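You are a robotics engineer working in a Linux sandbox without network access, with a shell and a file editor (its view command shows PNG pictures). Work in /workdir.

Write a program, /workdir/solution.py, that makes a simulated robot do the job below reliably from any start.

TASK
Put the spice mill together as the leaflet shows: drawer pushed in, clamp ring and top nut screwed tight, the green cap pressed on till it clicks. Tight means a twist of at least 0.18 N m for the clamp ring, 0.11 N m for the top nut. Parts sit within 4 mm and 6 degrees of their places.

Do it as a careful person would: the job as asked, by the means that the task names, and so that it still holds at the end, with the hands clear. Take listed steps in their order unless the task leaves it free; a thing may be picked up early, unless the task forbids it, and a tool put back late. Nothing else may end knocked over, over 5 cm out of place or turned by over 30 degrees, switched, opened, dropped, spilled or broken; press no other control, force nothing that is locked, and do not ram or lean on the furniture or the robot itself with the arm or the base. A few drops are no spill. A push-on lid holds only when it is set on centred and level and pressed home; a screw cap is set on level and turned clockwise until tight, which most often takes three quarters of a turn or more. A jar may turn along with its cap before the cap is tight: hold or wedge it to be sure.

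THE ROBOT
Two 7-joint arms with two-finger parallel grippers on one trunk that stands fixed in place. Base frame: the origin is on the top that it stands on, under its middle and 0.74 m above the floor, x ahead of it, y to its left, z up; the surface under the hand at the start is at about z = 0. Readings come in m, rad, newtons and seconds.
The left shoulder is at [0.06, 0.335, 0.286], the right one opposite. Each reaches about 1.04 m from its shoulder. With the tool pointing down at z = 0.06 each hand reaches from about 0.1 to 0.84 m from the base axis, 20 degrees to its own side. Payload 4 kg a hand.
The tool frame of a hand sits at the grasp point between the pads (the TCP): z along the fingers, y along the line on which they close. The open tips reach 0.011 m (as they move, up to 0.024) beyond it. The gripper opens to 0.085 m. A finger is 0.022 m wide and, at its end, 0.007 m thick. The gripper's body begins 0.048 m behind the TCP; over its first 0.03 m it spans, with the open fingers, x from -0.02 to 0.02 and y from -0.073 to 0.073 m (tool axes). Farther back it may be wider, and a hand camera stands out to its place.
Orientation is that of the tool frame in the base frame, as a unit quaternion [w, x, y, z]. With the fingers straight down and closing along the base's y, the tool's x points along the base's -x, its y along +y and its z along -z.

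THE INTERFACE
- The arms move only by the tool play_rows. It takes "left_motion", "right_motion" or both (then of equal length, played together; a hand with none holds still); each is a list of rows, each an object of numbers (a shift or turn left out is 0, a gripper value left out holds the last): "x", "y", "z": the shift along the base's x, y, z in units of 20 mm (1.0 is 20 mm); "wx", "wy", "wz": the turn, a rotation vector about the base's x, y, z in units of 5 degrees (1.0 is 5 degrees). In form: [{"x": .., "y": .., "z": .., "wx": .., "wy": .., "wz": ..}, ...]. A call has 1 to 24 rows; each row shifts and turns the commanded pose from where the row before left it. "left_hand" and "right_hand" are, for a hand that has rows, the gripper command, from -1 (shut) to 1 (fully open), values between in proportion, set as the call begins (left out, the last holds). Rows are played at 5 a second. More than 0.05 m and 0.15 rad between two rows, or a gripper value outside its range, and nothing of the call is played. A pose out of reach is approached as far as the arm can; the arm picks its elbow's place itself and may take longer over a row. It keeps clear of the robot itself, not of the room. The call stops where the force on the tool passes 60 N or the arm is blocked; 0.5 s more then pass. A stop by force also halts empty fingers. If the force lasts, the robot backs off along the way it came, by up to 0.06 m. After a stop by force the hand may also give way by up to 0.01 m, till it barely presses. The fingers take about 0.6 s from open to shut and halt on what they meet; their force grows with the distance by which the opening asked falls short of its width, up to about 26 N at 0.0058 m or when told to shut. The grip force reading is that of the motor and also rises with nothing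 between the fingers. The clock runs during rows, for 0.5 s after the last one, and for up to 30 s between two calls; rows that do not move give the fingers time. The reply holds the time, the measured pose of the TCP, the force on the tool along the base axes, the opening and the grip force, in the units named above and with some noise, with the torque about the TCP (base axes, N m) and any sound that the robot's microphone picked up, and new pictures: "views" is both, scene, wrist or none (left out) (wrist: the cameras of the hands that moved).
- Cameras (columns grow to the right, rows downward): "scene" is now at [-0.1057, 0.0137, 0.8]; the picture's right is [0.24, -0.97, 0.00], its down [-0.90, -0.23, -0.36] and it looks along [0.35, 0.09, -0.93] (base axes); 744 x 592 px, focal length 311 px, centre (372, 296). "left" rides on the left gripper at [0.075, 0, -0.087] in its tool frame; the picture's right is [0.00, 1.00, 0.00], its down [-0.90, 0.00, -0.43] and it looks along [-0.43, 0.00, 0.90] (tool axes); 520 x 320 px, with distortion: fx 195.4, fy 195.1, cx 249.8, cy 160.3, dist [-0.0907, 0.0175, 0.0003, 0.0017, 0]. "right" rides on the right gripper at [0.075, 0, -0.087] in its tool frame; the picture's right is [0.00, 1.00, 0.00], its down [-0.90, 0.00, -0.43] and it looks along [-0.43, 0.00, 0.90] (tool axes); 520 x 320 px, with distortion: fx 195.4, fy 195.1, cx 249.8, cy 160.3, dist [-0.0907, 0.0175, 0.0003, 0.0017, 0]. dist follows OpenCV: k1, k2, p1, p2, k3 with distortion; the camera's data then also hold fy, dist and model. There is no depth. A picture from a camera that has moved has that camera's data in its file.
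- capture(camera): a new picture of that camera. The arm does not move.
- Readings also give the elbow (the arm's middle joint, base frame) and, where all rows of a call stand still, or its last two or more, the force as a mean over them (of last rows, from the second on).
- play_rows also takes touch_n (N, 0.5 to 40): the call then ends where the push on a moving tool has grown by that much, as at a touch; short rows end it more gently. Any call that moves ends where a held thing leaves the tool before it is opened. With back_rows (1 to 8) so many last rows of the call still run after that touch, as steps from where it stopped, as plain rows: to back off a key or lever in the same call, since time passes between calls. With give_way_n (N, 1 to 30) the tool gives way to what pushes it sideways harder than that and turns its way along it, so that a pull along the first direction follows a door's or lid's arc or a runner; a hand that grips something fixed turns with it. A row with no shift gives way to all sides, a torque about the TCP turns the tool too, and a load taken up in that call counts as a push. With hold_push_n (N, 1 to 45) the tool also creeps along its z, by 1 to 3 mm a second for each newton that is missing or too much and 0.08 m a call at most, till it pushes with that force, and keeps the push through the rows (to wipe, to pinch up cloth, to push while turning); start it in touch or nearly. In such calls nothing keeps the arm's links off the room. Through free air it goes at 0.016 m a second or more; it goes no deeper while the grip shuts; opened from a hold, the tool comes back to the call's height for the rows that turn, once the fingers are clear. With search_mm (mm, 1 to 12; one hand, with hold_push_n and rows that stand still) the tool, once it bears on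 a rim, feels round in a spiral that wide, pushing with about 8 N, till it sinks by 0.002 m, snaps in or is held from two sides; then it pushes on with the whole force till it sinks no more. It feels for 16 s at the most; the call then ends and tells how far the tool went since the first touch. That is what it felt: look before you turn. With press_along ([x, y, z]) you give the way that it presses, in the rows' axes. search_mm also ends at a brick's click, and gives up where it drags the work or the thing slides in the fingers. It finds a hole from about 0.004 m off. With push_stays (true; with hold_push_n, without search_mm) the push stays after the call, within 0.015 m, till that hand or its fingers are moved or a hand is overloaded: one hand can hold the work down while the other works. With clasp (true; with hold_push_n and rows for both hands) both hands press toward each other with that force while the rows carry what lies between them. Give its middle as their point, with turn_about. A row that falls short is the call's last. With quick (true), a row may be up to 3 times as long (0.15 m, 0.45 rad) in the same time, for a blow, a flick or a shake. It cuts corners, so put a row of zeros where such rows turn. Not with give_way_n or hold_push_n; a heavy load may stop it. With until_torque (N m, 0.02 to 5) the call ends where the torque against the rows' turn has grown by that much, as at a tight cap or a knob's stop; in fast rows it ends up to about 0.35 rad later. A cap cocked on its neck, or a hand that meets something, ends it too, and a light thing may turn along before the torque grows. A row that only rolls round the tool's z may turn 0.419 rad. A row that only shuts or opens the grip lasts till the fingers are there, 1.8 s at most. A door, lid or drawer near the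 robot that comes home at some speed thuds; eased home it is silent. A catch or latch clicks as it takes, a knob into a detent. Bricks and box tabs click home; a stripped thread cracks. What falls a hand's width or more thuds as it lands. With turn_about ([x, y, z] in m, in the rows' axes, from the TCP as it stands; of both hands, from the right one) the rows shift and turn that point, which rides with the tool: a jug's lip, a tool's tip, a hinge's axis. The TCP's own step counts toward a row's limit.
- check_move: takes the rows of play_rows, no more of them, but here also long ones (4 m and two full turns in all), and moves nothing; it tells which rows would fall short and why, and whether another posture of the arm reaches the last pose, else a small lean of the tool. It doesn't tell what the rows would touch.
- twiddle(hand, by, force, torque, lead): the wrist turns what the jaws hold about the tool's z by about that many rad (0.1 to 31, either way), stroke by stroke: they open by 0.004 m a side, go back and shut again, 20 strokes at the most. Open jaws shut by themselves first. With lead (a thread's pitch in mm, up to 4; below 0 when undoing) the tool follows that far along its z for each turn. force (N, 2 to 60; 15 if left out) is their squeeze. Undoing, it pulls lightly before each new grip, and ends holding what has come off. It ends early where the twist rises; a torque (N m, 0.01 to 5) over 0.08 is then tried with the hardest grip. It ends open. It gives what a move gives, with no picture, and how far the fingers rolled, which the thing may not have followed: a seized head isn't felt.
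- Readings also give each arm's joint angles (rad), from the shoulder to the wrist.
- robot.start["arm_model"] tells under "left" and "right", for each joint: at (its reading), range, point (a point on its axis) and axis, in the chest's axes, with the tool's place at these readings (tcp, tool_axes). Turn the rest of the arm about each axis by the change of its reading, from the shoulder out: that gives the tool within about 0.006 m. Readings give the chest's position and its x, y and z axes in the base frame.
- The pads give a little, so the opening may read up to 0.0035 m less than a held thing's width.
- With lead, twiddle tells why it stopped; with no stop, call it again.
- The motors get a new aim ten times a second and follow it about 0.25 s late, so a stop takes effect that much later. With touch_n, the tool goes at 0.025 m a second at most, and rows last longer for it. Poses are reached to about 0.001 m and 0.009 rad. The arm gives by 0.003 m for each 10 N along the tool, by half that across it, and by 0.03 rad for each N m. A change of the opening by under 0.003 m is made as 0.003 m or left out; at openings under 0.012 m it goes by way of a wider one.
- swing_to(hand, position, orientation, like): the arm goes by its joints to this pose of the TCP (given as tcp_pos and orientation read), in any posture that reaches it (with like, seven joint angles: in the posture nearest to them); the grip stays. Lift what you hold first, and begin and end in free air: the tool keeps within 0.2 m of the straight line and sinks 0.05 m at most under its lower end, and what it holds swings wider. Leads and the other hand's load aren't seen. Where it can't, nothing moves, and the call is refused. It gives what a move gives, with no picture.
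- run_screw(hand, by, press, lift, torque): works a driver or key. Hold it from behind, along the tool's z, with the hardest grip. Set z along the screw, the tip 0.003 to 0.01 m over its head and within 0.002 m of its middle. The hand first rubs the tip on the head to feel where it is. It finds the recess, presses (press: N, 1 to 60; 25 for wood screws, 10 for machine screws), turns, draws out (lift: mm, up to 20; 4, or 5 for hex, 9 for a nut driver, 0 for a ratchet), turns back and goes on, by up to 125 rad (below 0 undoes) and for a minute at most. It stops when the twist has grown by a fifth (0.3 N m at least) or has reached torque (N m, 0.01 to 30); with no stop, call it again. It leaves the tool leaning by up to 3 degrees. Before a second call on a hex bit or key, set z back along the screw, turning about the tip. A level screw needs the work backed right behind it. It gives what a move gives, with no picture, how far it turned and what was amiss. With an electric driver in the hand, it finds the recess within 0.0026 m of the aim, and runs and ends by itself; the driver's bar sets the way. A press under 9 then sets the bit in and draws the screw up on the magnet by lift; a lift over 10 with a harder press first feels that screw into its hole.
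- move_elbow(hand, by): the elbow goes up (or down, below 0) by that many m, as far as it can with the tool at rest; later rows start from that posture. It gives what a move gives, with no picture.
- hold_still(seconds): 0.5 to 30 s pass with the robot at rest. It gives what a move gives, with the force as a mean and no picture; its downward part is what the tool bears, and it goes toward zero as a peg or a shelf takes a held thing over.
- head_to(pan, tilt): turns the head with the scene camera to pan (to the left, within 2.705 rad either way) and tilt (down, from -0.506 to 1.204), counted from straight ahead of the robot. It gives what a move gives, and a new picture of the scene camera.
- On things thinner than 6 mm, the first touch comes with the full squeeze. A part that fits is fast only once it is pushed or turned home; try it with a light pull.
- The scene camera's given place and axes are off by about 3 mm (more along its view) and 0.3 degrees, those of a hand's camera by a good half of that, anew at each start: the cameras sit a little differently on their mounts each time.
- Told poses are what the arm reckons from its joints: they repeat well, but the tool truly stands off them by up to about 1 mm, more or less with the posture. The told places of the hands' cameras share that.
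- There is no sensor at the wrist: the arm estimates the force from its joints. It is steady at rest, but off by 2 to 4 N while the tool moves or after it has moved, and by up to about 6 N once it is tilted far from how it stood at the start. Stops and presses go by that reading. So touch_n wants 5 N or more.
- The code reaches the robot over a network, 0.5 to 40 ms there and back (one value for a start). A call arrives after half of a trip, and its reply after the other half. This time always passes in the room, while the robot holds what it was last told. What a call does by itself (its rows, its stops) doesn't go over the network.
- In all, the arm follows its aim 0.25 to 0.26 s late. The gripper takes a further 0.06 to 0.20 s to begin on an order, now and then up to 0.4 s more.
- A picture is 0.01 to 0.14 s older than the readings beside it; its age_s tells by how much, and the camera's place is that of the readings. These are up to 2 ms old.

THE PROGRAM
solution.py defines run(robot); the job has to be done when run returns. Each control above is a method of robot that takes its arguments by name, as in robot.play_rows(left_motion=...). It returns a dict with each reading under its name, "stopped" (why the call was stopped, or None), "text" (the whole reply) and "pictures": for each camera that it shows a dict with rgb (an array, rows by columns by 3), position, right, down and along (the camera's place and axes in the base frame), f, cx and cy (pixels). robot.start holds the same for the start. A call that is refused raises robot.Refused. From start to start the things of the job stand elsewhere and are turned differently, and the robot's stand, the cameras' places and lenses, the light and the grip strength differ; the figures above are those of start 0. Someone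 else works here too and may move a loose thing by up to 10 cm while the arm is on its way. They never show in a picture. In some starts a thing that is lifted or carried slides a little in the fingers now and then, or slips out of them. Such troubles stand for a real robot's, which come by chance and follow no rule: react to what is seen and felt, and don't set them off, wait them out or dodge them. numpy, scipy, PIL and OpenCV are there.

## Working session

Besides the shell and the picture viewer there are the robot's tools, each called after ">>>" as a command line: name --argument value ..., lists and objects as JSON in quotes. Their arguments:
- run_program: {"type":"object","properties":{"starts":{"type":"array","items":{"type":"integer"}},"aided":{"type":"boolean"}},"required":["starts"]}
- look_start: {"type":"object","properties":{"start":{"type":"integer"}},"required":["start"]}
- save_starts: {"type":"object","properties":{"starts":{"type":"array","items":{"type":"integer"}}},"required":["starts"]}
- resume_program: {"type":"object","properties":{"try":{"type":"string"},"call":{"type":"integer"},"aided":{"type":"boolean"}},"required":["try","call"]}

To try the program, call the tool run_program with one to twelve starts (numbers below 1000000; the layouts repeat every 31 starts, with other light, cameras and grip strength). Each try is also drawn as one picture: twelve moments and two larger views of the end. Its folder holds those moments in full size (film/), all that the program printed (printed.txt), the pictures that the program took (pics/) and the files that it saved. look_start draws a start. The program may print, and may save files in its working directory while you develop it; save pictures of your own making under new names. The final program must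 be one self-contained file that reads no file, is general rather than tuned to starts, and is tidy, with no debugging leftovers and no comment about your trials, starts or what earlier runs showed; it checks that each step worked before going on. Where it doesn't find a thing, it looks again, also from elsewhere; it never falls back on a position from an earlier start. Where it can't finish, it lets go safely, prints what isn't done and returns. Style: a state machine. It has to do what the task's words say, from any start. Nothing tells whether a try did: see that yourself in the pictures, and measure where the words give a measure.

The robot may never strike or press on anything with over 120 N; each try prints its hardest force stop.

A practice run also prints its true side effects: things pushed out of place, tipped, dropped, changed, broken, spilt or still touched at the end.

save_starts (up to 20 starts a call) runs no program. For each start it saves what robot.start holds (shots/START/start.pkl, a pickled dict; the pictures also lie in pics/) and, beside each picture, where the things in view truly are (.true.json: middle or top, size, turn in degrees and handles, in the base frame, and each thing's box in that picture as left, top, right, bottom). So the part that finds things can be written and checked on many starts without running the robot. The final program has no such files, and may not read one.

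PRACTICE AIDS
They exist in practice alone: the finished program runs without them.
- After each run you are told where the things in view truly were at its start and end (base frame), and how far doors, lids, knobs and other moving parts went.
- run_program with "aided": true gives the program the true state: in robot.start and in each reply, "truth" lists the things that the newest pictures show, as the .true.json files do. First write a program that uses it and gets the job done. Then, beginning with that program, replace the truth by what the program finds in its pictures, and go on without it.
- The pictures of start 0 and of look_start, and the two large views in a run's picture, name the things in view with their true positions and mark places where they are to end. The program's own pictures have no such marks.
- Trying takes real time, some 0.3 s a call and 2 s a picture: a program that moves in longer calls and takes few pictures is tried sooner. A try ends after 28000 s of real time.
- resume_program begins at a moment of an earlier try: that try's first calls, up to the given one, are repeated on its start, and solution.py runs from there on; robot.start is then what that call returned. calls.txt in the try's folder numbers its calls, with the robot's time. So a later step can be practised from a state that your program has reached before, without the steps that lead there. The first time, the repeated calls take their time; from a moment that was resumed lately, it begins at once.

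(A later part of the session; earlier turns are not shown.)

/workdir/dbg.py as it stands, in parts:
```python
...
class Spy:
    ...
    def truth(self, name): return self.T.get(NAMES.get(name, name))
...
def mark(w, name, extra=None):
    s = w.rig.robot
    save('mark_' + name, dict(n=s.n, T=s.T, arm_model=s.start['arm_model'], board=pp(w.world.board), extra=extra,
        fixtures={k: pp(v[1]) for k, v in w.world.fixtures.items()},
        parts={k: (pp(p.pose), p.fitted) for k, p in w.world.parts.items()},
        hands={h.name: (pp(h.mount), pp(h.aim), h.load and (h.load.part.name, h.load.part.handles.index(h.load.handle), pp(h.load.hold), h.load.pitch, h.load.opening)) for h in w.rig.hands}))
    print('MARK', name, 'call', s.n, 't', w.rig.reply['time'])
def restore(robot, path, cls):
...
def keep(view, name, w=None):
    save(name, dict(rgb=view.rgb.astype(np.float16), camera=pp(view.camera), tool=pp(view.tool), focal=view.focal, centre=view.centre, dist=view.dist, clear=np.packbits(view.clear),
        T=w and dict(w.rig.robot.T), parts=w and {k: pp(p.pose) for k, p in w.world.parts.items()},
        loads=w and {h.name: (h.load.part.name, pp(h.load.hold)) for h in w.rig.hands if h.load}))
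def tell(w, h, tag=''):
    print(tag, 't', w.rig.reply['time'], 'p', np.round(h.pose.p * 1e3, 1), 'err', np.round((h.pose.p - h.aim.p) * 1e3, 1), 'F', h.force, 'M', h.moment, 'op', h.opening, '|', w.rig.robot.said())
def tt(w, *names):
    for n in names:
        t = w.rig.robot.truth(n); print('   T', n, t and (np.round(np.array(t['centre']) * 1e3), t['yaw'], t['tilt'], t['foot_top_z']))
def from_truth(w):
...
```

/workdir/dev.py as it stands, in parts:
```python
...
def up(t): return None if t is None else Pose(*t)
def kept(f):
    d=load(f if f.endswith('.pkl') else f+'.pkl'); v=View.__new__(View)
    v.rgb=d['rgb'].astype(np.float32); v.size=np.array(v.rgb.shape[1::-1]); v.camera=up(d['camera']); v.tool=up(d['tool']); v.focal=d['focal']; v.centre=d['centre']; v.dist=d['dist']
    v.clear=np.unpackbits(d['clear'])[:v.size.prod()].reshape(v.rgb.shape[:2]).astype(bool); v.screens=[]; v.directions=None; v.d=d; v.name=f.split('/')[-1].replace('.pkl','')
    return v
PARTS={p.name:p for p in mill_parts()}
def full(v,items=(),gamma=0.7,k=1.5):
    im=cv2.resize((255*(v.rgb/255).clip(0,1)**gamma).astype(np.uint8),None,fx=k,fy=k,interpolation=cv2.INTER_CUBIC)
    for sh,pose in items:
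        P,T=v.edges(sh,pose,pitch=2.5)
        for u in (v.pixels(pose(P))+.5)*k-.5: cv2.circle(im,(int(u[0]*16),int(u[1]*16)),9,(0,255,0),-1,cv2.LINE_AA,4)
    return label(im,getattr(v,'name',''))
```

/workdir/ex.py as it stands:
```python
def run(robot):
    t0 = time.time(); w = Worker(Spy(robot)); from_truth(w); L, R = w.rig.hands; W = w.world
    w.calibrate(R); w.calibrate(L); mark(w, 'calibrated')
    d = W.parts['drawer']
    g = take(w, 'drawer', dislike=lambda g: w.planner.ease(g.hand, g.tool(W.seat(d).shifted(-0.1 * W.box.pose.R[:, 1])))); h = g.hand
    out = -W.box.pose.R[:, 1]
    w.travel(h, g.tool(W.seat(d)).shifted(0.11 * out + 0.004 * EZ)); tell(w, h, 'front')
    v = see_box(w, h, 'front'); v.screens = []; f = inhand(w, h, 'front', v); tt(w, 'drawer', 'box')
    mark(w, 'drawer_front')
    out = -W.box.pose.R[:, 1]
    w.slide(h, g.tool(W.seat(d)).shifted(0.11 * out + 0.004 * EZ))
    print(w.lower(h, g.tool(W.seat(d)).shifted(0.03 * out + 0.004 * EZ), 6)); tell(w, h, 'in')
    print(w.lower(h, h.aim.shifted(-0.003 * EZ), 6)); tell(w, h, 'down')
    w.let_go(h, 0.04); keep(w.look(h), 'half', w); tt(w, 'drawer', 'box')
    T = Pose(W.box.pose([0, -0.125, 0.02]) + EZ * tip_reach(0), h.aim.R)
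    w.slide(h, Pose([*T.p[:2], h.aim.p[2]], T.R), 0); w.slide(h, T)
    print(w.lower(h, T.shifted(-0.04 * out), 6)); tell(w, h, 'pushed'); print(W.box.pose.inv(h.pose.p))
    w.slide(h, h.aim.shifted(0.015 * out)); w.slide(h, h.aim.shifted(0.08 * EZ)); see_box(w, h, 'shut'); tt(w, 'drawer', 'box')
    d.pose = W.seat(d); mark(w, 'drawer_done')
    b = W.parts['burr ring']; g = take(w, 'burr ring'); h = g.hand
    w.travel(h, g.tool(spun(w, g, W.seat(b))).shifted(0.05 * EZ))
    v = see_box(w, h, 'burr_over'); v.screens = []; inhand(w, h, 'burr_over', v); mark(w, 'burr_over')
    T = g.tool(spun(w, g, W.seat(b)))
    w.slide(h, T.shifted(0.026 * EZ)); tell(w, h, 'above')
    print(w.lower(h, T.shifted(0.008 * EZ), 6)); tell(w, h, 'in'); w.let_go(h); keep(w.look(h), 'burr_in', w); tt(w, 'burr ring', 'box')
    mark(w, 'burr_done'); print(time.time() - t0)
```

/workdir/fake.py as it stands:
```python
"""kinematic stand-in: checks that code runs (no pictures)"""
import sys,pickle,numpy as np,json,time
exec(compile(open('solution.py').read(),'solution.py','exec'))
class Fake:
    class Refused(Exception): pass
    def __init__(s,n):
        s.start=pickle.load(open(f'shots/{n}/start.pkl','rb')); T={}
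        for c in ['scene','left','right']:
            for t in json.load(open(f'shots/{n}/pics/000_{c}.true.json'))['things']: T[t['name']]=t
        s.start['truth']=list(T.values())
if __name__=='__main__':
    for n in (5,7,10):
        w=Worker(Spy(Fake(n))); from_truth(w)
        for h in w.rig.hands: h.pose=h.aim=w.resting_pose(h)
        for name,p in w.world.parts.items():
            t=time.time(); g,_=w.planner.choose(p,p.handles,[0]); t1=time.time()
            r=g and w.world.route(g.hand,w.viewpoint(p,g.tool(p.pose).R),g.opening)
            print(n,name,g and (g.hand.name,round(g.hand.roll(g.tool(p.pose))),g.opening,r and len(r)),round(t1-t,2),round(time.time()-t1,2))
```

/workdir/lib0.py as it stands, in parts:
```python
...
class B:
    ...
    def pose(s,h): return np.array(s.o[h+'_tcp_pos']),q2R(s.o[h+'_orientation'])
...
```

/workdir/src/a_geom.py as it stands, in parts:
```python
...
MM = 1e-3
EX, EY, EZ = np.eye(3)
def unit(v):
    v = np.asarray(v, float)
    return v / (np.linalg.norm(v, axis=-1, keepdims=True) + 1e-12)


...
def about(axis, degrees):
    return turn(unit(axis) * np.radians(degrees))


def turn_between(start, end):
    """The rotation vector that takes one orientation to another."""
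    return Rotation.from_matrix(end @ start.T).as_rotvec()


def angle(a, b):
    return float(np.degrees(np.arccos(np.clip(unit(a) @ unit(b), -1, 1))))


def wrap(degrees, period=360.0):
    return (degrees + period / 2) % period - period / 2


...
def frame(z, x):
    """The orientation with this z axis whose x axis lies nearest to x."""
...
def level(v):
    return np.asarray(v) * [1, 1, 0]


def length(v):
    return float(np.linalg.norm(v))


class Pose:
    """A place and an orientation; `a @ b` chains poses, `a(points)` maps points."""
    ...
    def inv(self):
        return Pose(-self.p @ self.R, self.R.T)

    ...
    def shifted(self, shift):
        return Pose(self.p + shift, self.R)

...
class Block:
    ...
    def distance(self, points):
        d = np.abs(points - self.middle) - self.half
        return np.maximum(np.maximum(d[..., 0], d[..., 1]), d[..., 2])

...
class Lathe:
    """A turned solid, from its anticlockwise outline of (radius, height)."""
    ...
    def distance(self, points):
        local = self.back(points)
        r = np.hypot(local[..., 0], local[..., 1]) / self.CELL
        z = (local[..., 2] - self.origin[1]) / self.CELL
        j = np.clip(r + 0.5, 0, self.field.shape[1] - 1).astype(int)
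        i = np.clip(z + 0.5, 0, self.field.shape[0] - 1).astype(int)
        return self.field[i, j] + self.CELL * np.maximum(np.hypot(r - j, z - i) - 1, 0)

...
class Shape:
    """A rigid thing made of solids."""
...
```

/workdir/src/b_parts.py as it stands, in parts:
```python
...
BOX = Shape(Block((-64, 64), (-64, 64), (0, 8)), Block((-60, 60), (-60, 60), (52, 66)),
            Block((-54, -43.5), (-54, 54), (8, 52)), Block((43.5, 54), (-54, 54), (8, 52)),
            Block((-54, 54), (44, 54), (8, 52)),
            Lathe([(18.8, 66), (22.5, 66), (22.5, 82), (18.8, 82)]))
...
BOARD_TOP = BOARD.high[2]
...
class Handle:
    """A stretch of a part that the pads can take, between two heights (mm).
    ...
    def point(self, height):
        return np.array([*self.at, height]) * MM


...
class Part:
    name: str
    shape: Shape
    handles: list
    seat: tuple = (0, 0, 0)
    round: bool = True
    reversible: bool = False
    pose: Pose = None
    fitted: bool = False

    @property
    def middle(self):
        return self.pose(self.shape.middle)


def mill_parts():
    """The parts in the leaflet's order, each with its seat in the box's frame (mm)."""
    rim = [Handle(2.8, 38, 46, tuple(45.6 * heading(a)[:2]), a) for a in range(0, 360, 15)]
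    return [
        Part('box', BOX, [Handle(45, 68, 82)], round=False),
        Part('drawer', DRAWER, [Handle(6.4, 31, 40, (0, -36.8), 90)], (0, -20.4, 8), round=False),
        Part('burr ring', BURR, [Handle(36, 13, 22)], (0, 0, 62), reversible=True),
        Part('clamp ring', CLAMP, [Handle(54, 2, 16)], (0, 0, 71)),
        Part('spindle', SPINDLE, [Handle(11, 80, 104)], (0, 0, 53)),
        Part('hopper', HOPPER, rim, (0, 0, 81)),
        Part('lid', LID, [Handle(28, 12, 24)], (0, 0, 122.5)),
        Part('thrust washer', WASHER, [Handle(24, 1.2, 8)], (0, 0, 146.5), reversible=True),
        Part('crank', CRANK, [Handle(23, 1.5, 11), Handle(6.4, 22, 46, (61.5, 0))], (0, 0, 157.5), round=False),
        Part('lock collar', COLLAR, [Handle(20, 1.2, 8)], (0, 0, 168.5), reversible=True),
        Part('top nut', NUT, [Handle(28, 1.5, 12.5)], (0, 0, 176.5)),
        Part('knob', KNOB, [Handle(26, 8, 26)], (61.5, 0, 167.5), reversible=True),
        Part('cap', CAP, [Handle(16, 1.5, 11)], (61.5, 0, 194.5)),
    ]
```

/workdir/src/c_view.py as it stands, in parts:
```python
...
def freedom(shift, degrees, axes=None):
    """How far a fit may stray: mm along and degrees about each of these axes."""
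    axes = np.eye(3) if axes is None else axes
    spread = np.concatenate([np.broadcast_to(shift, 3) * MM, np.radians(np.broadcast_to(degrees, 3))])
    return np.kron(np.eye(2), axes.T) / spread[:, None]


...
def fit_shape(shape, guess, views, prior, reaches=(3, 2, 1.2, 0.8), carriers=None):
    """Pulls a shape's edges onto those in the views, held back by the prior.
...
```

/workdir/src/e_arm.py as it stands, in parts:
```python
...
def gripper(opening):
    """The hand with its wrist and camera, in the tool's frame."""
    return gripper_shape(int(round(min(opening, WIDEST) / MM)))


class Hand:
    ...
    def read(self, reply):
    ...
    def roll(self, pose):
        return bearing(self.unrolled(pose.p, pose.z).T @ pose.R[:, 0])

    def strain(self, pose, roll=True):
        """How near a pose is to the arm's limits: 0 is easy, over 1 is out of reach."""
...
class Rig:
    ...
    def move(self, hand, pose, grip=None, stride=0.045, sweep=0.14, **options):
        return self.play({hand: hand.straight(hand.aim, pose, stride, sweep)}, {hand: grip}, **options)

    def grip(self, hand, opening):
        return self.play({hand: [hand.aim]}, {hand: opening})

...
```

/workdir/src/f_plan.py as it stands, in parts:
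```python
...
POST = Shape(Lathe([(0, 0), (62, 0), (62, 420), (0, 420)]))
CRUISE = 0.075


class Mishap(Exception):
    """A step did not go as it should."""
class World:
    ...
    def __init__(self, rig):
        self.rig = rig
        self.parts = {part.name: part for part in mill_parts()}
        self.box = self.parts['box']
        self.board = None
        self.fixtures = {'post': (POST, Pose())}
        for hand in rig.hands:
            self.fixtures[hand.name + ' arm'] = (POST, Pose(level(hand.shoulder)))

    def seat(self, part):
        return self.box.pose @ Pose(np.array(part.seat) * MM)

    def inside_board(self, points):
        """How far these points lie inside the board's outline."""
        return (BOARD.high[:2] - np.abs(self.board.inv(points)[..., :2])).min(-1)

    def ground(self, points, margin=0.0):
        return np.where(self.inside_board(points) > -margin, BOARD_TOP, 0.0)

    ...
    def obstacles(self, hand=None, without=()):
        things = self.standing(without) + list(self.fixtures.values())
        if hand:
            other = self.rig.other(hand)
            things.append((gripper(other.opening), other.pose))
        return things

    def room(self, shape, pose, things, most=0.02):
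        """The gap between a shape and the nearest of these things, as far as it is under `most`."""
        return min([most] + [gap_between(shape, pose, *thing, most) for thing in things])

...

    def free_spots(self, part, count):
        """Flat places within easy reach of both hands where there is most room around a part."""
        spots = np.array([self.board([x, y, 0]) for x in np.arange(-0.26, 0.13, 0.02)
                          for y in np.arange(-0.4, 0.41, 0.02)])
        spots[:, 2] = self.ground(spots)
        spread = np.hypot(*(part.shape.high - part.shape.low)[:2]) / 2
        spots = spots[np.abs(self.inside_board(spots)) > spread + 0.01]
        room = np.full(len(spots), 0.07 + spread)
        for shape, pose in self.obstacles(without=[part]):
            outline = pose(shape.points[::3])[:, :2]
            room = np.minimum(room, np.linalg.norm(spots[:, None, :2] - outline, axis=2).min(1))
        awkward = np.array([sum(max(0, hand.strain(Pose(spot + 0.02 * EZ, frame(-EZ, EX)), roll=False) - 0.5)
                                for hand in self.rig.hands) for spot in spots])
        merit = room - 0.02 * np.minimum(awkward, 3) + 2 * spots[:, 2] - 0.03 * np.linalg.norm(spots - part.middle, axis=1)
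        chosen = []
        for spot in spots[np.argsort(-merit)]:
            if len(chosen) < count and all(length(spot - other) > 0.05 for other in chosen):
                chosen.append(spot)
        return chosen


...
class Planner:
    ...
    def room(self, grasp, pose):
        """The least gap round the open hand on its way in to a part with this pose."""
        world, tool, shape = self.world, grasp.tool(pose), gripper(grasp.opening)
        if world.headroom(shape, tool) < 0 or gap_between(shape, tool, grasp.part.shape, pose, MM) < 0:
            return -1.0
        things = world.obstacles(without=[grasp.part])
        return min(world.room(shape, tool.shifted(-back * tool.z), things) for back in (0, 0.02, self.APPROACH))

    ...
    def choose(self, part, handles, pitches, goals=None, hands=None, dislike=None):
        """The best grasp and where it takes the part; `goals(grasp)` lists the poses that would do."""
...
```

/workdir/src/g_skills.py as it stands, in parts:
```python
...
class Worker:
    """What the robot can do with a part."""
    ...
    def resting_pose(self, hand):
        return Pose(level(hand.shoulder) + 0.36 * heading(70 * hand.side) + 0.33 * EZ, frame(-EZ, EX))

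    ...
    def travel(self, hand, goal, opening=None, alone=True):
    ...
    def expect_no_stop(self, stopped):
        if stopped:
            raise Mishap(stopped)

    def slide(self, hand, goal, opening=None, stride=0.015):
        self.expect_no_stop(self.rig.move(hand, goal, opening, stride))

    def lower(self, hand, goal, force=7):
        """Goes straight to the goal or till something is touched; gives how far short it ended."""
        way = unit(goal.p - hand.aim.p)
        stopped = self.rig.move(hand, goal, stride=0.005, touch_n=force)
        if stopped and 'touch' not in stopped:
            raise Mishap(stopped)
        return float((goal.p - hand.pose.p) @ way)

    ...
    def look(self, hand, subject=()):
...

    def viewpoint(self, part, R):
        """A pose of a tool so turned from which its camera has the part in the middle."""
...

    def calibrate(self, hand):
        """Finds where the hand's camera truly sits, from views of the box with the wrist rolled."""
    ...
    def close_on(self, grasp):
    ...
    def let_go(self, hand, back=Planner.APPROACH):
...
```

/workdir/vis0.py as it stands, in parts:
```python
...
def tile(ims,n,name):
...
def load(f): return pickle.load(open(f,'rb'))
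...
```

```bash
cd /workdir && python3 - <<'E'
s=open('src/b_parts.py').read()
s=s.replace("""    return [
        Part('box'""","""    walls = [Handle(6.4, 31, 40, (0, -36.8), 90), Handle(4.7, 20, 36, (0, 58.1), 90),
             Handle(4.7, 20, 36, (38.8, 5), 0), Handle(4.7, 20, 36, (-38.8, 5), 0)]
    return [
        Part('box'""").replace("[Handle(6.4, 31, 40, (0, -36.8), 90)], (0, -20.4, 8)","walls, (0, -20.4, 8)")
s=s.replace("""    pose: Pose = None
    fitted""","""    spare_handles: int = 0
    pose: Pose = None
    fitted""")
s=s.replace("(0, -20.4, 8), round=False)","(0, -20.4, 8), round=False, spare_handles=3)").replace("(0, 0, 157.5), round=False)","(0, 0, 157.5), round=False,\n             spare_handles=1)")
s=s.replace("""        return self.pose(self.shape.middle)
""","""        return self.pose(self.shape.middle)

    @property
    def fitting_handles(self):
        return self.handles[:len(self.handles) - self.spare_handles]
""")
open('src/b_parts.py','w').write(s)
s=open('src/f_plan.py').read()
s=s.replace("def free_spots(self, part, count):","def free_spots(self, part, count):")
s=s.replace("""        for shape, pose in self.obstacles(without=[part]):
            outline""","""        for shape, pose in self.obstacles(without=[part]) + self.reserved:
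            outline""")
s=s.replace("""            room = np.minimum(room, np.linalg.norm(spots[:, None, :2] - outline, axis=2).min(1))
""","""            room = np.minimum(room, np.linalg.norm(spots[:, None, :2] - outline, axis=2).min(1))
            room[shape.distance(pose.inv(spots + 5 * MM * EZ)) < 0] = 0
""")
s=s.replace("        self.board = None\n","        self.board = None\n        self.reserved = []\n")
s=s.replace("""CRUISE = 0.075
""","""MILL_ROOM = Shape(Lathe([(0, -20), (105, -20), (105, 60), (0, 60)]))
DRAWER_ROOM = Shape(Block((-62, 62), (-205, -60), (-20, 60)))
CRUISE = 0.075
DRAWER_OUT, DRAWER_LEFT = 0.112, 0.03
PITCHES = range(-165, 181, 15)
""")
s+='''
    def site(self):
        """Where to build the mill, and the parts that have to be cleared from there."""
        world, box = self.world, self.world.box
        drawer = world.parts['drawer']
        sites = [(0.6, Pose(world.board([x, y, BOARD_TOP]), about(EZ, yaw)))
                 for x in np.arange(-0.07, 0.071, 0.02) for y in np.arange(-0.34, 0.341, 0.02)
                 for yaw in range(0, 360, 15) if abs(world.board([x, y, 0])[1]) < 0.16]
        if box.pose.tilt < 1 and world.inside_board(box.pose(BOX.solids[0].corners)).min() > -0.01:
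            sites.append((0, box.pose))
        loose = [part for part in world.parts.values() if part is not box and part.pose]
        outlines = [(part, part.pose(part.shape.points[::4])) for part in loose]
        outlines += [(None, pose(shape.points[::4])) for shape, pose in world.fixtures.values()]
        outlines = [(part, points[points[:, 2] < 0.15]) for part, points in outlines]
        ranked = []
        for cost, site in sites:
            cost += 3 * length(level(site.p) - [0.32, 0, 0]) + length(site.p - box.pose.p)
            blockers = []
            for part, points in outlines:
                local = level(site.inv(points))
                gap = np.hypot(local[:, 0], local[:, 1]).min() - MILL_ROOM.high[0]
                if part is not drawer:
                    gap = min(gap, DRAWER_ROOM.distance(local).min())
                cost += 0.3 * np.clip(1 - gap / 0.04, 0, 1)
                if gap < 0:
                    cost += np.inf if part is None or part.name == 'spindle' else 1
                    blockers.append(part)
            ranked.append((cost, len(ranked), site, blockers))
        for cost, _, site, blockers in sorted(ranked):
            if np.isfinite(cost) and self.workable(site):
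                return site, blockers
        raise Mishap('there is no place to build the mill')

    def workable(self, site):
        """Whether both hands can work over a box standing here, and the left or right one at its drawer."""
        hands, drawer = self.world.rig.hands, self.world.parts['drawer']
        if any(hand.strain(Pose(site(height * EZ), frame(-EZ, EX)), roll=False) > 0.4
               for hand in hands for height in (0.08, 0.3)):
            return False
        front = drawer.handles[0].point(10) + np.array(drawer.seat) * MM
        hand = min(hands, key=lambda hand: length(hand.shoulder - drawer.middle))
        tools = [[site @ Pose(front - out * EY, frame(-EZ, side * EX)) for out in (DRAWER_OUT, 0)] for side in (1, -1)]
        return all(hand.strain(tool, roll=False) < 0.6 for tool in tools[0]) and all(
            self.world.room(gripper(0.02), pair[0], self.world.fixtures.values()) > 0.015 for pair in tools)
'''
open('src/f_plan.py','w').write(s)
s=open('src/g_skills.py').read()
s+='''
    def take(self, part, handles, pitches, goals=None, dislike=None):
        """Plans a grasp, looks again from close by, and lifts the part. Gives the grasp and its goal."""
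        hands = None
        for _ in range(3):
            grasp, goal = self.planner.choose(part, handles, pitches, goals, hands, dislike)
            if grasp is None:
                return None, None
            before = part.pose
            self.inspect(grasp)
            if length(part.pose.p - before.p) < 5 * MM and length(turn_between(before.R, part.pose.R)) < 0.06:
                self.close_on(grasp)
                self.slide(grasp.hand, grasp.hand.aim.shifted(0.035 * EZ))
                return grasp, goal
        raise Mishap('the %s does not stay where it is seen' % part.name)

    def set_down(self, hand, goal):
        tool = hand.load.tool(goal)
        self.travel(hand, tool.shifted(0.02 * EZ))
        if self.lower(hand, tool.shifted(-MM * EZ)) > 8 * MM:
            raise Mishap('something lies where the %s was to go' % hand.load.part.name)
        self.let_go(hand)

    def move_part(self, part, goals):
        grasp, goal = self.take(part, part.handles, PITCHES, goals)
        if grasp is None:
            raise Mishap('no grasp moves the ' + part.name)
        self.set_down(grasp.hand, goal)

    def restage(self, part):
        """Moves a part to a free flat spot and stands it up there; from upside down it is laid on its side."""
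        spots = self.world.free_spots(part, 5)
        shape = part.shape
        overturned = part.pose.tilt > 115

        def goals(grasp):
            closing = grasp.hold.R[1]
            R = about(closing, -90 * np.sign(grasp.pitch)) if overturned else np.eye(3)
            foot = R @ shape.middle * [1, 1, 0] + EZ * (shape.points @ R[2]).min()
            poses = [(0.1 * rank, Pose(spot, about(EZ, yaw)) @ Pose(-foot, R))
                     for rank, spot in enumerate(spots) for yaw in range(0, 360, 30)]
            leans = [angle(grasp.tool(pose).z, -EZ) for _, pose in poses[:1]]
            return [(cost + leans[0] / 60, pose) for cost, pose in poses] if leans[0] < 68 else []

        self.move_part(part, goals)
'''
open('src/g_skills.py','w').write(s)
E
cat > exlib.py <<'E'
class Dev(Worker):
    k = 0
    def inspect(w, g):
        part, h = g.part, g.hand
        w.travel(h, w.viewpoint(part, g.tool(part.pose).R), g.opening)
        v = w.look(h, [part]); Dev.k += 1; keep(v, 'see%d_%s' % (Dev.k, part.name), w)
        f = fit_shape(part.shape, part.pose, [v], freedom((5, 5, 0.3), (0.1, 0.1, 0.1 if part.round else 3)), (4, 3, 2, 1.2, 0.8))
        print(part.name, h.name, 'seen', (f.pose.p - part.pose.p) * 1e3, round(f.support, 2), 'open', g.opening, 'pitch', g.pitch); part.pose = Pose([*f.pose.p[:2], float(w.world.ground(f.pose.p))], about(EZ, f.pose.yaw))
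def take(w, name, goals=None):
    part = w.world.parts[name]
    if name == 'spindle': hold = w.world.fixtures.pop('holder')
    g, goal = w.take(part, part.fitting_handles, [0], goals)
    if g is None:
        w.restage(part); tt(w, name); g, goal = w.take(part, part.fitting_handles, [0], goals)
    tell(w, g.hand, 'taken')
    if name == 'spindle': w.world.fixtures['holder'] = hold
    return g
def inhand(w, h, tag, v=None):
    g = h.load
    if v is None: v = w.look(h, [g.part]); keep(v, tag, w)
    v.screens = []
    f = fit_shape(g.part.shape, g.hold, [v], freedom((2, 0.5, 2), (0.5, 2, 0.1 if g.part.round else 2)), (3, 2, 1.2, 0.8), [v.tool])
    m = g.part.shape.middle
    print(tag, 'hold', g.hold(m) * 1e3, 'fit-', (f.pose(m) - g.hold(m)) * 1e3, np.degrees(turn_between(g.hold.R, f.pose.R)), round(f.support, 2), f.samples)
    return f
def spun(w, g, seat):
    h = g.hand
    return min((seat @ Pose(R=about(EZ, a)) for a in range(0, 360, 15)), key=lambda s: abs(h.roll(g.tool(s))))
def see_box(w, h, tag):
    box = w.world.box
    v = w.look(h, [box]); keep(v, tag, w)
    f = fit_shape(BOX, box.pose, [v], freedom((5, 5, 0.5), (0.1, 0.1, 3)), (4, 3, 2, 1.2, 0.8))
    print(tag, 'box', (f.pose.p - box.pose.p) * 1e3, round(wrap(f.pose.yaw - box.pose.yaw), 2), round(f.support, 2), f.samples)
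    box.pose = Pose(f.pose.p, about(EZ, f.pose.yaw))
    return v
E
python3 - <<'E'
s=open('/workdir/ex.py').read()
i=s.index("    w.calibrate(R)"); j=s.index("    out = ")
s=s[:i].replace('Worker(','Dev(')+'''    site, blockers = w.planner.site(); print(site.p, site.yaw, [b.name for b in blockers])
    W.reserved = [(MILL_ROOM, site), (DRAWER_ROOM, site)]
    for b in blockers: w.restage(b)
    if site is not W.box.pose: w.move_part(W.box, lambda g: [(0, site)]); tt(w, 'box')
    w.calibrate(R); w.calibrate(L); mark(w, 'calibrated')
    d = W.parts['drawer']
    g = take(w, 'drawer', lambda g: [(0, W.seat(d).shifted(-DRAWER_OUT * W.box.pose.R[:, 1]))]); h = g.hand
'''+s[j:]
open('/workdir/ex.py','w').write(s)
s=open('/workdir/fake.py').read()
i=s.index("if __name__")
s=s[:i]+'''if __name__=='__main__':
    for n in range(16):
        w=Worker(Spy(Fake(n))); from_truth(w)
        for h in w.rig.hands: h.pose=h.aim=w.resting_pose(h)
        t=time.time(); site,bl=w.planner.site(); print(n,site.p,round(site.yaw),site is w.world.box.pose,[b.name for b in bl],round(time.time()-t,1))
'''
open('/workdir/fake.py','w').write(s)
E
./mk; python3 fake.py
```

```text
0 [0.27 0.15 0.01] -60 False [] 1.1
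1 [ 0.29 -0.13  0.01] -75 False [] 0.9
2 [0.32 0.   0.01] -165 False [] 1.1
3 [0.31 0.04 0.01] -90 False [] 1.1
4 [0.31 0.01 0.01] -90 False [] 1.2
5 [0.31 0.05 0.01] 180 False [] 1.2
6 [0.27 0.15 0.01] -60 False [] 1.1
7 [0.31 0.07 0.01] 165 False [] 1.1
8 [0.3  0.01 0.01] -75 False [] 1.1
9 [0.33 0.04 0.01] -75 False [] 1.1
10 [0.31 0.01 0.01] -90 False [] 1.2
11 [0.33 0.11 0.01] 15 False [] 1.2
12 [ 0.22 -0.08  0.01] -165 False [] 1.1
13 [0.31 0.03 0.01] 165 False ['lid'] 1.2
14 [0.33 0.   0.01] -120 False [] 1.1
15 [0.32 0.06 0.01] -75 False [] 1.1
```

>>> run_program --starts '[10,5]' --aided true

```text
start 10: the program crashed; ended at 81 s after 33 calls; force stops 0; side effects: none; picture: runs/009_start10/film.png
truly, at the start (base frame, m): spice mill box middle [0.311, 0.1, 0.053], turned 92.0 degrees; mill drawer middle [0.375, 0.387, 0.032], turned 22.0 degrees; burr ring middle [0.22, 0.309, 0.023], turned 34.0 degrees; mill spindle middle [0.39, 0.22, 0.078], turned -90.0 degrees; mill hopper middle [0.459, -0.171, 0.035], turned -78.0 degrees; hopper lid middle [0.365, -0.298, 0.024], turned -90.0 degrees; thrust washer middle [0.446, 0.282, 0.016], turned 127.0 degrees; mill crank middle [0.256, -0.201, 0.035], turned 175.0 degrees; lock collar middle [0.34, 0.29, 0.016], turned -90.0 degrees; crank knob middle [0.15, -0.108, 0.013], turned 73.0 degrees; clamp ring middle [0.165, 0.183, 0.008], turned 162.0 degrees; top nut middle [0.288, -0.148, 0.021], turned -17.0 degrees; knob cap middle [0.245, -0.313, 0.019], turned -169.0 degrees; spice mill leaflet middle [0.58, 0.26, 0.133], turned -90.0 degrees; white work board middle [0.34, 0.07, 0.012], turned -90.0 degrees
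truly, at the end (base frame, m): spice mill box middle [0.308, 0.009, 0.053], turned -90.0 degrees; mill drawer middle [0.289, 0.406, 0.032], turned 27.0 degrees; burr ring middle [0.22, 0.309, 0.023], turned 34.0 degrees; mill spindle middle [0.39, 0.22, 0.078], turned -90.0 degrees; mill hopper middle [0.459, -0.171, 0.035], turned -78.0 degrees; hopper lid middle [0.365, -0.298, 0.024], turned -90.0 degrees; thrust washer middle [0.446, 0.282, 0.016], turned 127.0 degrees; mill crank middle [0.256, -0.201, 0.035], turned 175.0 degrees; lock collar middle [0.34, 0.29, 0.016], turned -90.0 degrees; crank knob middle [0.15, -0.108, 0.013], turned 73.0 degrees; clamp ring middle [0.165, 0.183, 0.008], turned 162.0 degrees; top nut middle [0.288, -0.148, 0.021], turned -17.0 degrees; knob cap middle [0.245, -0.313, 0.019], turned -169.0 degrees; spice mill leaflet middle [0.58, 0.26, 0.133], turned -90.0 degrees; checked towel middle [0.325, 0.62, 0.024], its own corners [[0.222, 0.707, 0.005], [0.299, 0.627, 0.001], [0.443, 0.628, 0.001], [0.359, 0.512, 0.002]], 16% lying open; white work board middle [0.34, 0.07, 0.012], turned -90.0 degrees
[0.31 0.01 0.01] -90.00000000027003 []
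box left seen [ 0.2  -3.14  0.  ] 0.65 open 0.059 pitch 0
   T box (array([308.,   9.,  53.]), -90.0, 0, [0.012, 0.094])
calib right [308.15   9.3    0.31  -0.43  -0.77] 0.18992123471082512 0.6779017462253395
calib left [307.28   8.51  -1.24   1.9    0.21] 0.1659701072602715 0.7509594419898898
MARK calibrated call 27 t 68.8
drawer left seen [-0.02 -0.16  0.02] 0.6 open 0.0204 pitch 0
Traceback (most recent call last):
  File "solution.py", line 1210, in run
    g = take(w, 'drawer', lambda g: [(0, W.seat(d).shifted(-DRAWER_OUT * W.box.pose.R[:, 1]))]); h = g.hand
  File "solution.py", line 1178, in take
    g, goal = w.take(part, part.fitting_handles, [0], goals)
              ~~~~~~^^^^^^^^^^^^^^^^^^^^^^^^^^^^^^^^^^^^^^^^
  File "solution.py", line 1077, in take
    self.close_on(grasp)
    ~~~~~~~~~~~~~^^^^^^^
  File "solution.py", line 1055, in close_on
    raise Mishap('the fingers did not close on the ' + part.name)
<run_path>.Mishap: the fingers did not close on the drawer

start 5: the program crashed; ended at 25 s after 10 calls; force stops 0; side effects: mill box is still touched; picture: runs/009_start5/film.png
truly, at the start (base frame, m): spice mill box middle [0.328, 0.116, 0.053], turned -99.0 degrees; mill drawer middle [0.315, 0.52, 0.032], turned -73.0 degrees; burr ring middle [0.234, 0.381, 0.023], turned -67.0 degrees; mill spindle middle [0.39, 0.32, 0.078], turned -90.0 degrees; mill hopper middle [0.5, -0.017, 0.03], turned 114.0 degrees; hopper lid middle [0.365, -0.198, 0.024], turned -90.0 degrees; thrust washer middle [0.381, 0.393, 0.016], turned 149.0 degrees; mill crank middle [0.242, -0.133, 0.035], turned 94.0 degrees; lock collar middle [0.34, 0.39, 0.016], turned -90.0 degrees; crank knob middle [0.218, -0.286, 0.013], turned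 3.0 degrees; clamp ring middle [0.308, 0.328, 0.02], turned 88.0 degrees; top nut middle [0.188, -0.069, 0.015], turned -85.0 degrees; knob cap middle [0.181, -0.171, 0.007], turned 110.0 degrees; spice mill leaflet middle [0.58, 0.36, 0.133], turned -90.0 degrees; white work board middle [0.34, 0.17, 0.012], turned -90.0 degrees; yellow t-shirt middle [0.31, -0.397, 0.032], its own corners (two of the hem, then the upper outer ends) [[0.315, -0.476, 0.001], [0.306, -0.404, 0.001], [0.409, -0.348, 0.001], [0.234, -0.452, 0.001]], the middle of its top edge [0.333, -0.313, 0.005], 20% lying open
truly, at the end (base frame, m): spice mill box middle [0.31, 0.051, 0.055], turned 180.0 degrees; mill drawer middle [0.315, 0.52, 0.032], turned -73.0 degrees; burr ring middle [0.234, 0.381, 0.023], turned -67.0 degrees; mill spindle middle [0.39, 0.32, 0.078], turned -90.0 degrees; mill hopper middle [0.5, -0.017, 0.03], turned 114.0 degrees; hopper lid middle [0.365, -0.198, 0.024], turned -90.0 degrees; thrust washer middle [0.381, 0.393, 0.016], turned 149.0 degrees; mill crank middle [0.242, -0.133, 0.035], turned 94.0 degrees; lock collar middle [0.34, 0.39, 0.016], turned -90.0 degrees; crank knob middle [0.218, -0.286, 0.013], turned 3.0 degrees; clamp ring middle [0.308, 0.328, 0.02], turned 88.0 degrees; top nut middle [0.188, -0.069, 0.015], turned -85.0 degrees; knob cap middle [0.181, -0.171, 0.007], turned 110.0 degrees; white work board middle [0.34, 0.17, 0.012], turned -90.0 degrees; spice mill leaflet middle [0.58, 0.36, 0.133], turned -90.0 degrees; yellow t-shirt middle [0.31, -0.397, 0.032], its own corners (two of the hem, then the upper outer ends) [[0.315, -0.476, 0.001], [0.306, -0.404, 0.001], [0.409, -0.348, 0.001], [0.234, -0.452, 0.001]], the middle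 of its top edge [0.333, -0.313, 0.005], 20% lying open
[0.31 0.05 0.01] 179.99999999981998 []
box left seen [ 0.15  2.   -0.03] 0.65 open 0.059 pitch 0
Traceback (most recent call last):
  File "solution.py", line 1207, in run
    if site is not W.box.pose: w.move_part(W.box, lambda g: [(0, site)]); tt(w, 'box')
                               ~~~~~~~~~~~^^^^^^^^^^^^^^^^^^^^^^^^^^^^^^
  File "solution.py", line 1093, in move_part
    self.set_down(grasp.hand, goal)
    ~~~~~~~~~~~~~^^^^^^^^^^^^^^^^^^
  File "solution.py", line 1085, in set_down
    if self.lower(hand, tool.shifted(-MM * EZ)) > 8 * MM:
       ~~~~~~~~~~^^^^^^^^^^^^^^^^^^^^^^^^^^^^^^
  File "solution.py", line 1011, in lower
    raise Mishap(stopped)
<run_path>.Mishap: stopped in row 5 (left hand): the force on the tool changed by as much as was asked; the commanded pose now lies on the row's line, as far along as the tool got
```

View /workdir/runs/009_start10/film.png

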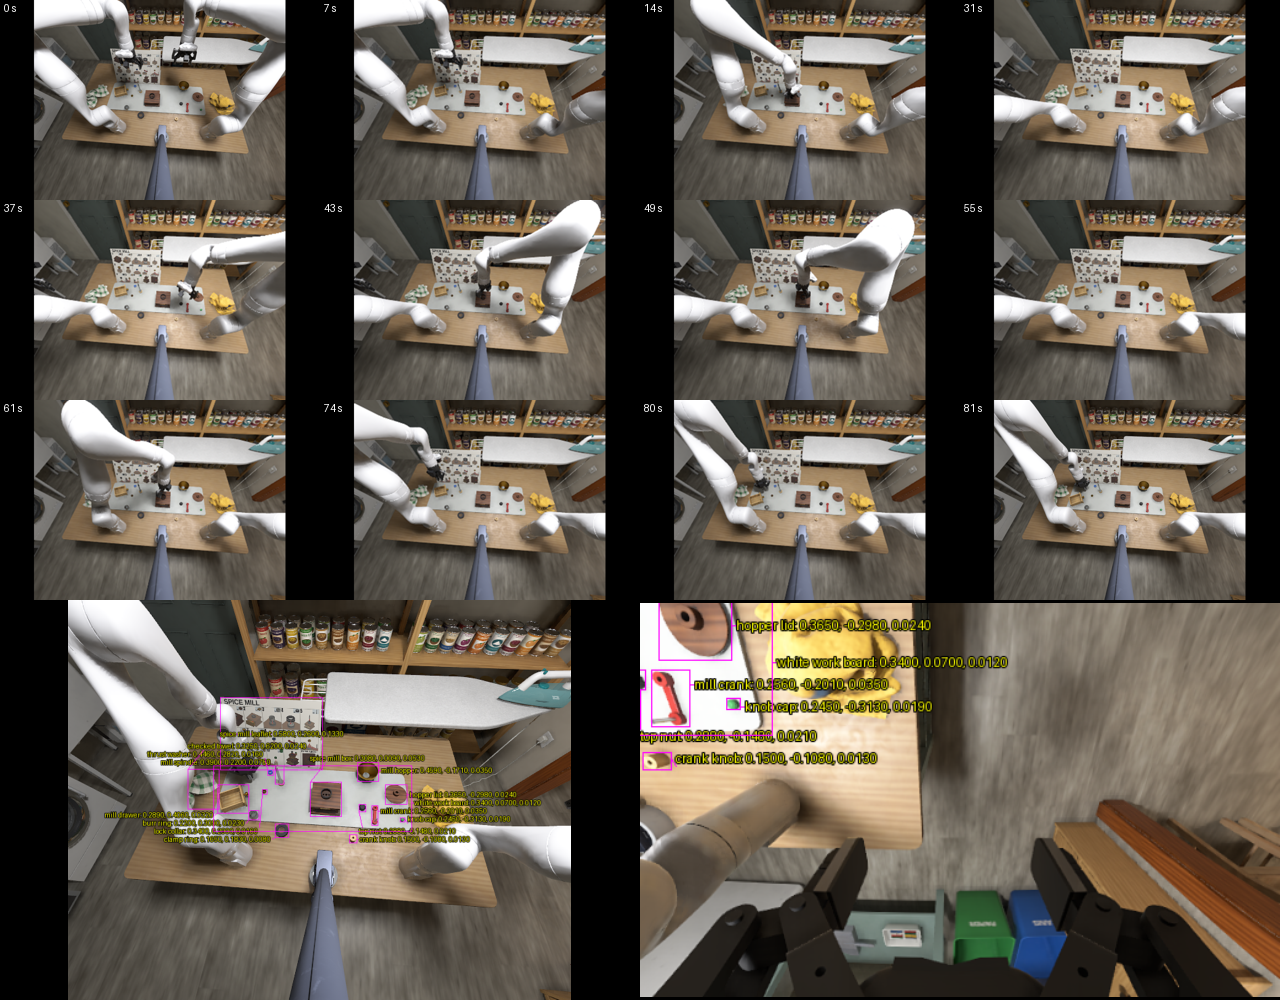

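```bash
cd /workdir && tail -8 runs/009_start10/calls.txt | cut -c1-300; ls runs/009_start10 runs/009_start10/film
```

```text
26 68.0 s play_rows
27 68.8 s play_rows
28 74.3 s play_rows
29 76.0 s play_rows
30 76.8 s play_rows
31 77.5 s play_rows
32 79.9 s play_rows
33 80.8 s play_rows
runs/009_start10:
calls.txt
film
film.png
mark_calibrated.pkl
pics
printed.txt
see1_box.pkl
see2_drawer.pkl
solution.py

runs/009_start10/film:
00_0s.png
01_7s.png
02_14s.png
03_31s.png
04_37s.png
05_43s.png
06_49s.png
07_55s.png
08_61s.png
09_74s.png
10_80s.png
11_81s.png
```

```bash
cd /workdir && cat > t.py <<'E'
from dev import *
ims=[]
for n,p in (('see1_box','box'),('see2_drawer','drawer')):
    v=kept('runs/009_start10/'+n); print(v.d['T']['mill drawer']['centre']); ims.append(full(v,[(PARTS[p].shape,up(v.d['parts'][p]))],k=1.3))
for f in ('03_31s','09_74s','10_80s'): ims.append(cv2.resize(np.array(Image.open(f'runs/009_start10/film/{f}.png').convert('RGB'))[150:400,100:500],(676,416)))
tile(ims,2,'pics/a.png')
E
python3 t.py
```

```text
[0.375, 0.387, 0.032]
[0.375, 0.387, 0.032]
```

View /workdir/pics/a.png

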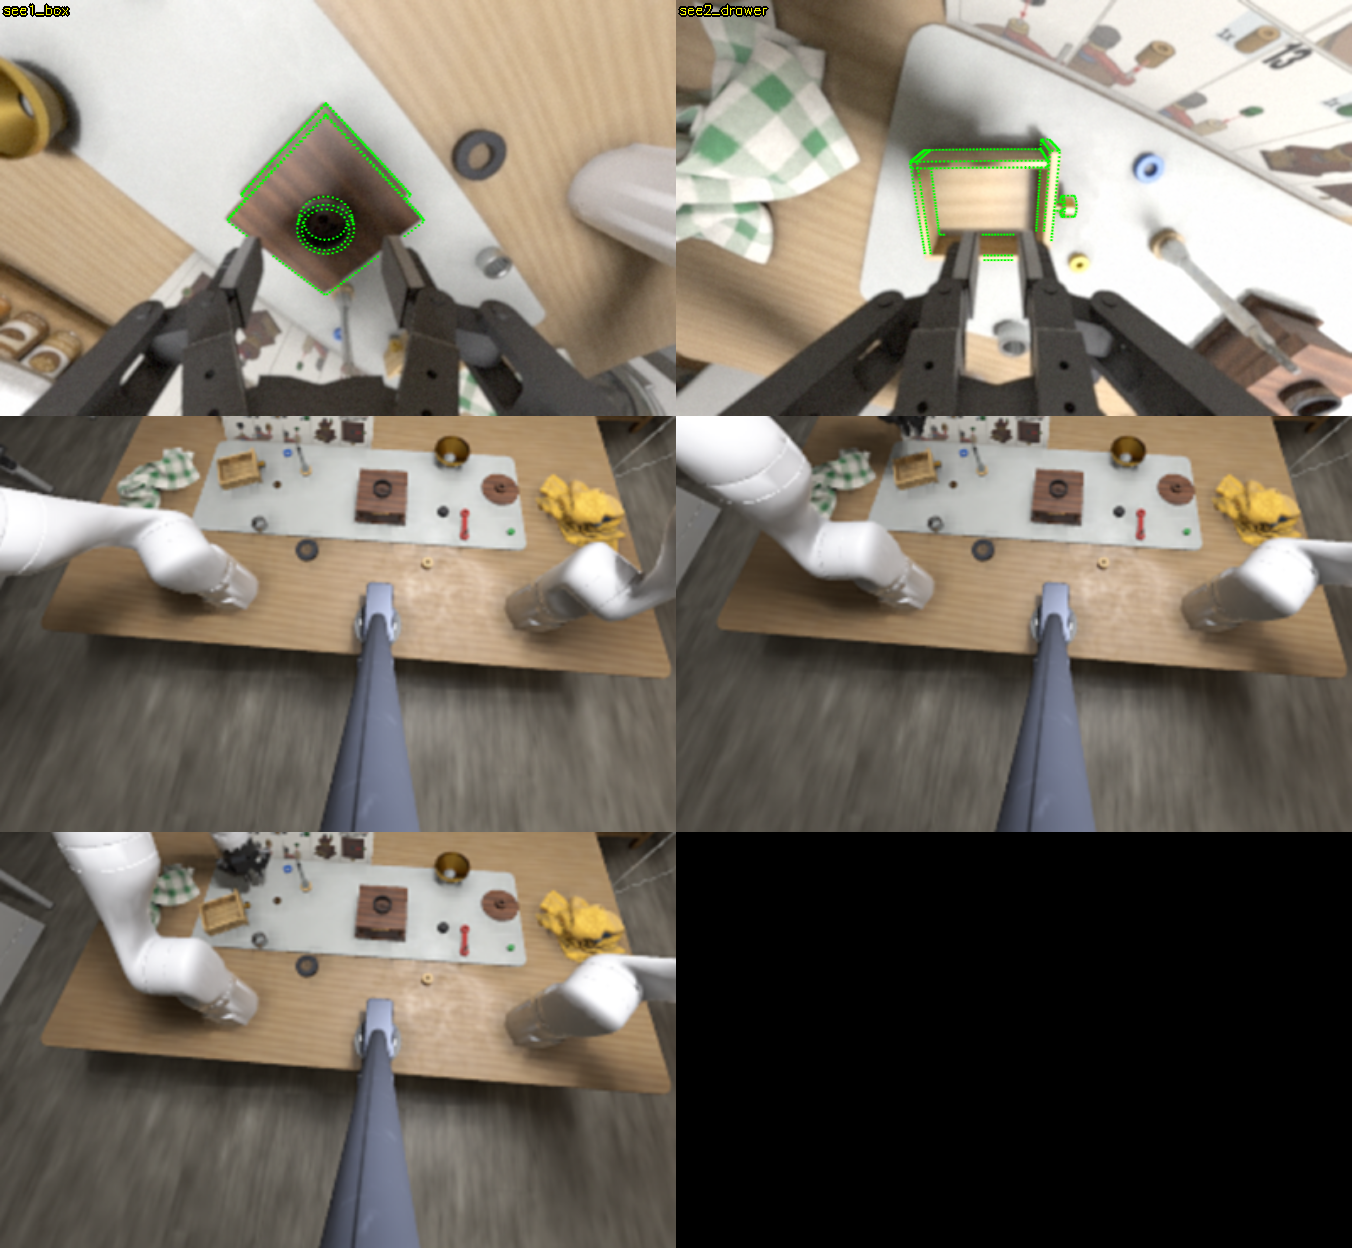

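```bash
cd /workdir && python3 - <<'E'
s=open('src/e_arm.py').read()
s=s.replace('''    def grip(self, hand, opening):''','''    def touch(self, hand, goal, force, stride=0.005):
        """Goes straight toward the goal till the push grows by this force; gives the reason of any other stop."""
        start, way = hand.aim, unit(goal.p - hand.aim.p)
        stopped = self.move(hand, goal, stride=stride, touch_n=force)
        if stopped and 'as much as was asked' in stopped:
            hand.aim = Pose(start.p + way * (way @ (hand.pose.p - start.p)), goal.R)
            return None
        return stopped

    def grip(self, hand, opening):''')
open('src/e_arm.py','w').write(s)
s=open('src/g_skills.py').read()
s=s.replace('''        stopped = self.rig.move(hand, goal, stride=0.005, touch_n=force)
        if stopped and 'touch' not in stopped:
            raise Mishap(stopped)
''','''        self.expect_no_stop(self.rig.touch(hand, goal, force))
''')
open('src/g_skills.py','w').write(s)
s=open('exlib.py').read()
s=s.replace('''def take(w, name, goals=None):''','''    def take(w, part, *a, **k):
        for _ in range(3):
            try: return Worker.take(w, part, *a, **k)
            except Mishap as e:
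                print('RETRY', part.name, e); h = min(w.rig.hands, key=lambda h: h.pose.p[2]); h.load = None
                w.rig.grip(h, h.opening + 0.01); w.slide(h, h.aim.shifted(0.1 * EZ)); w.look(h)
                t = w.rig.robot.truth(part.name); R = about(EZ, t['yaw']); part.pose = Pose(np.array(t['centre']) - R @ part.shape.middle, R); tt(w, part.name)
        raise Mishap('gave up')
def take(w, name, goals=None):''')
open('exlib.py','w').write(s)
s=open('ex.py').read()
i=s.index("    site, blockers"); j=s.index("    d = W.parts")
s=s[:i].replace("w = Dev(Spy(robot)); from_truth(w);","w, _ = restore(robot, '/workdir/runs/009_start10/mark_calibrated.pkl', Dev);")+s[j:]
open('ex.py','w').write(s)
E
./mk
```

```text
(no output)
```

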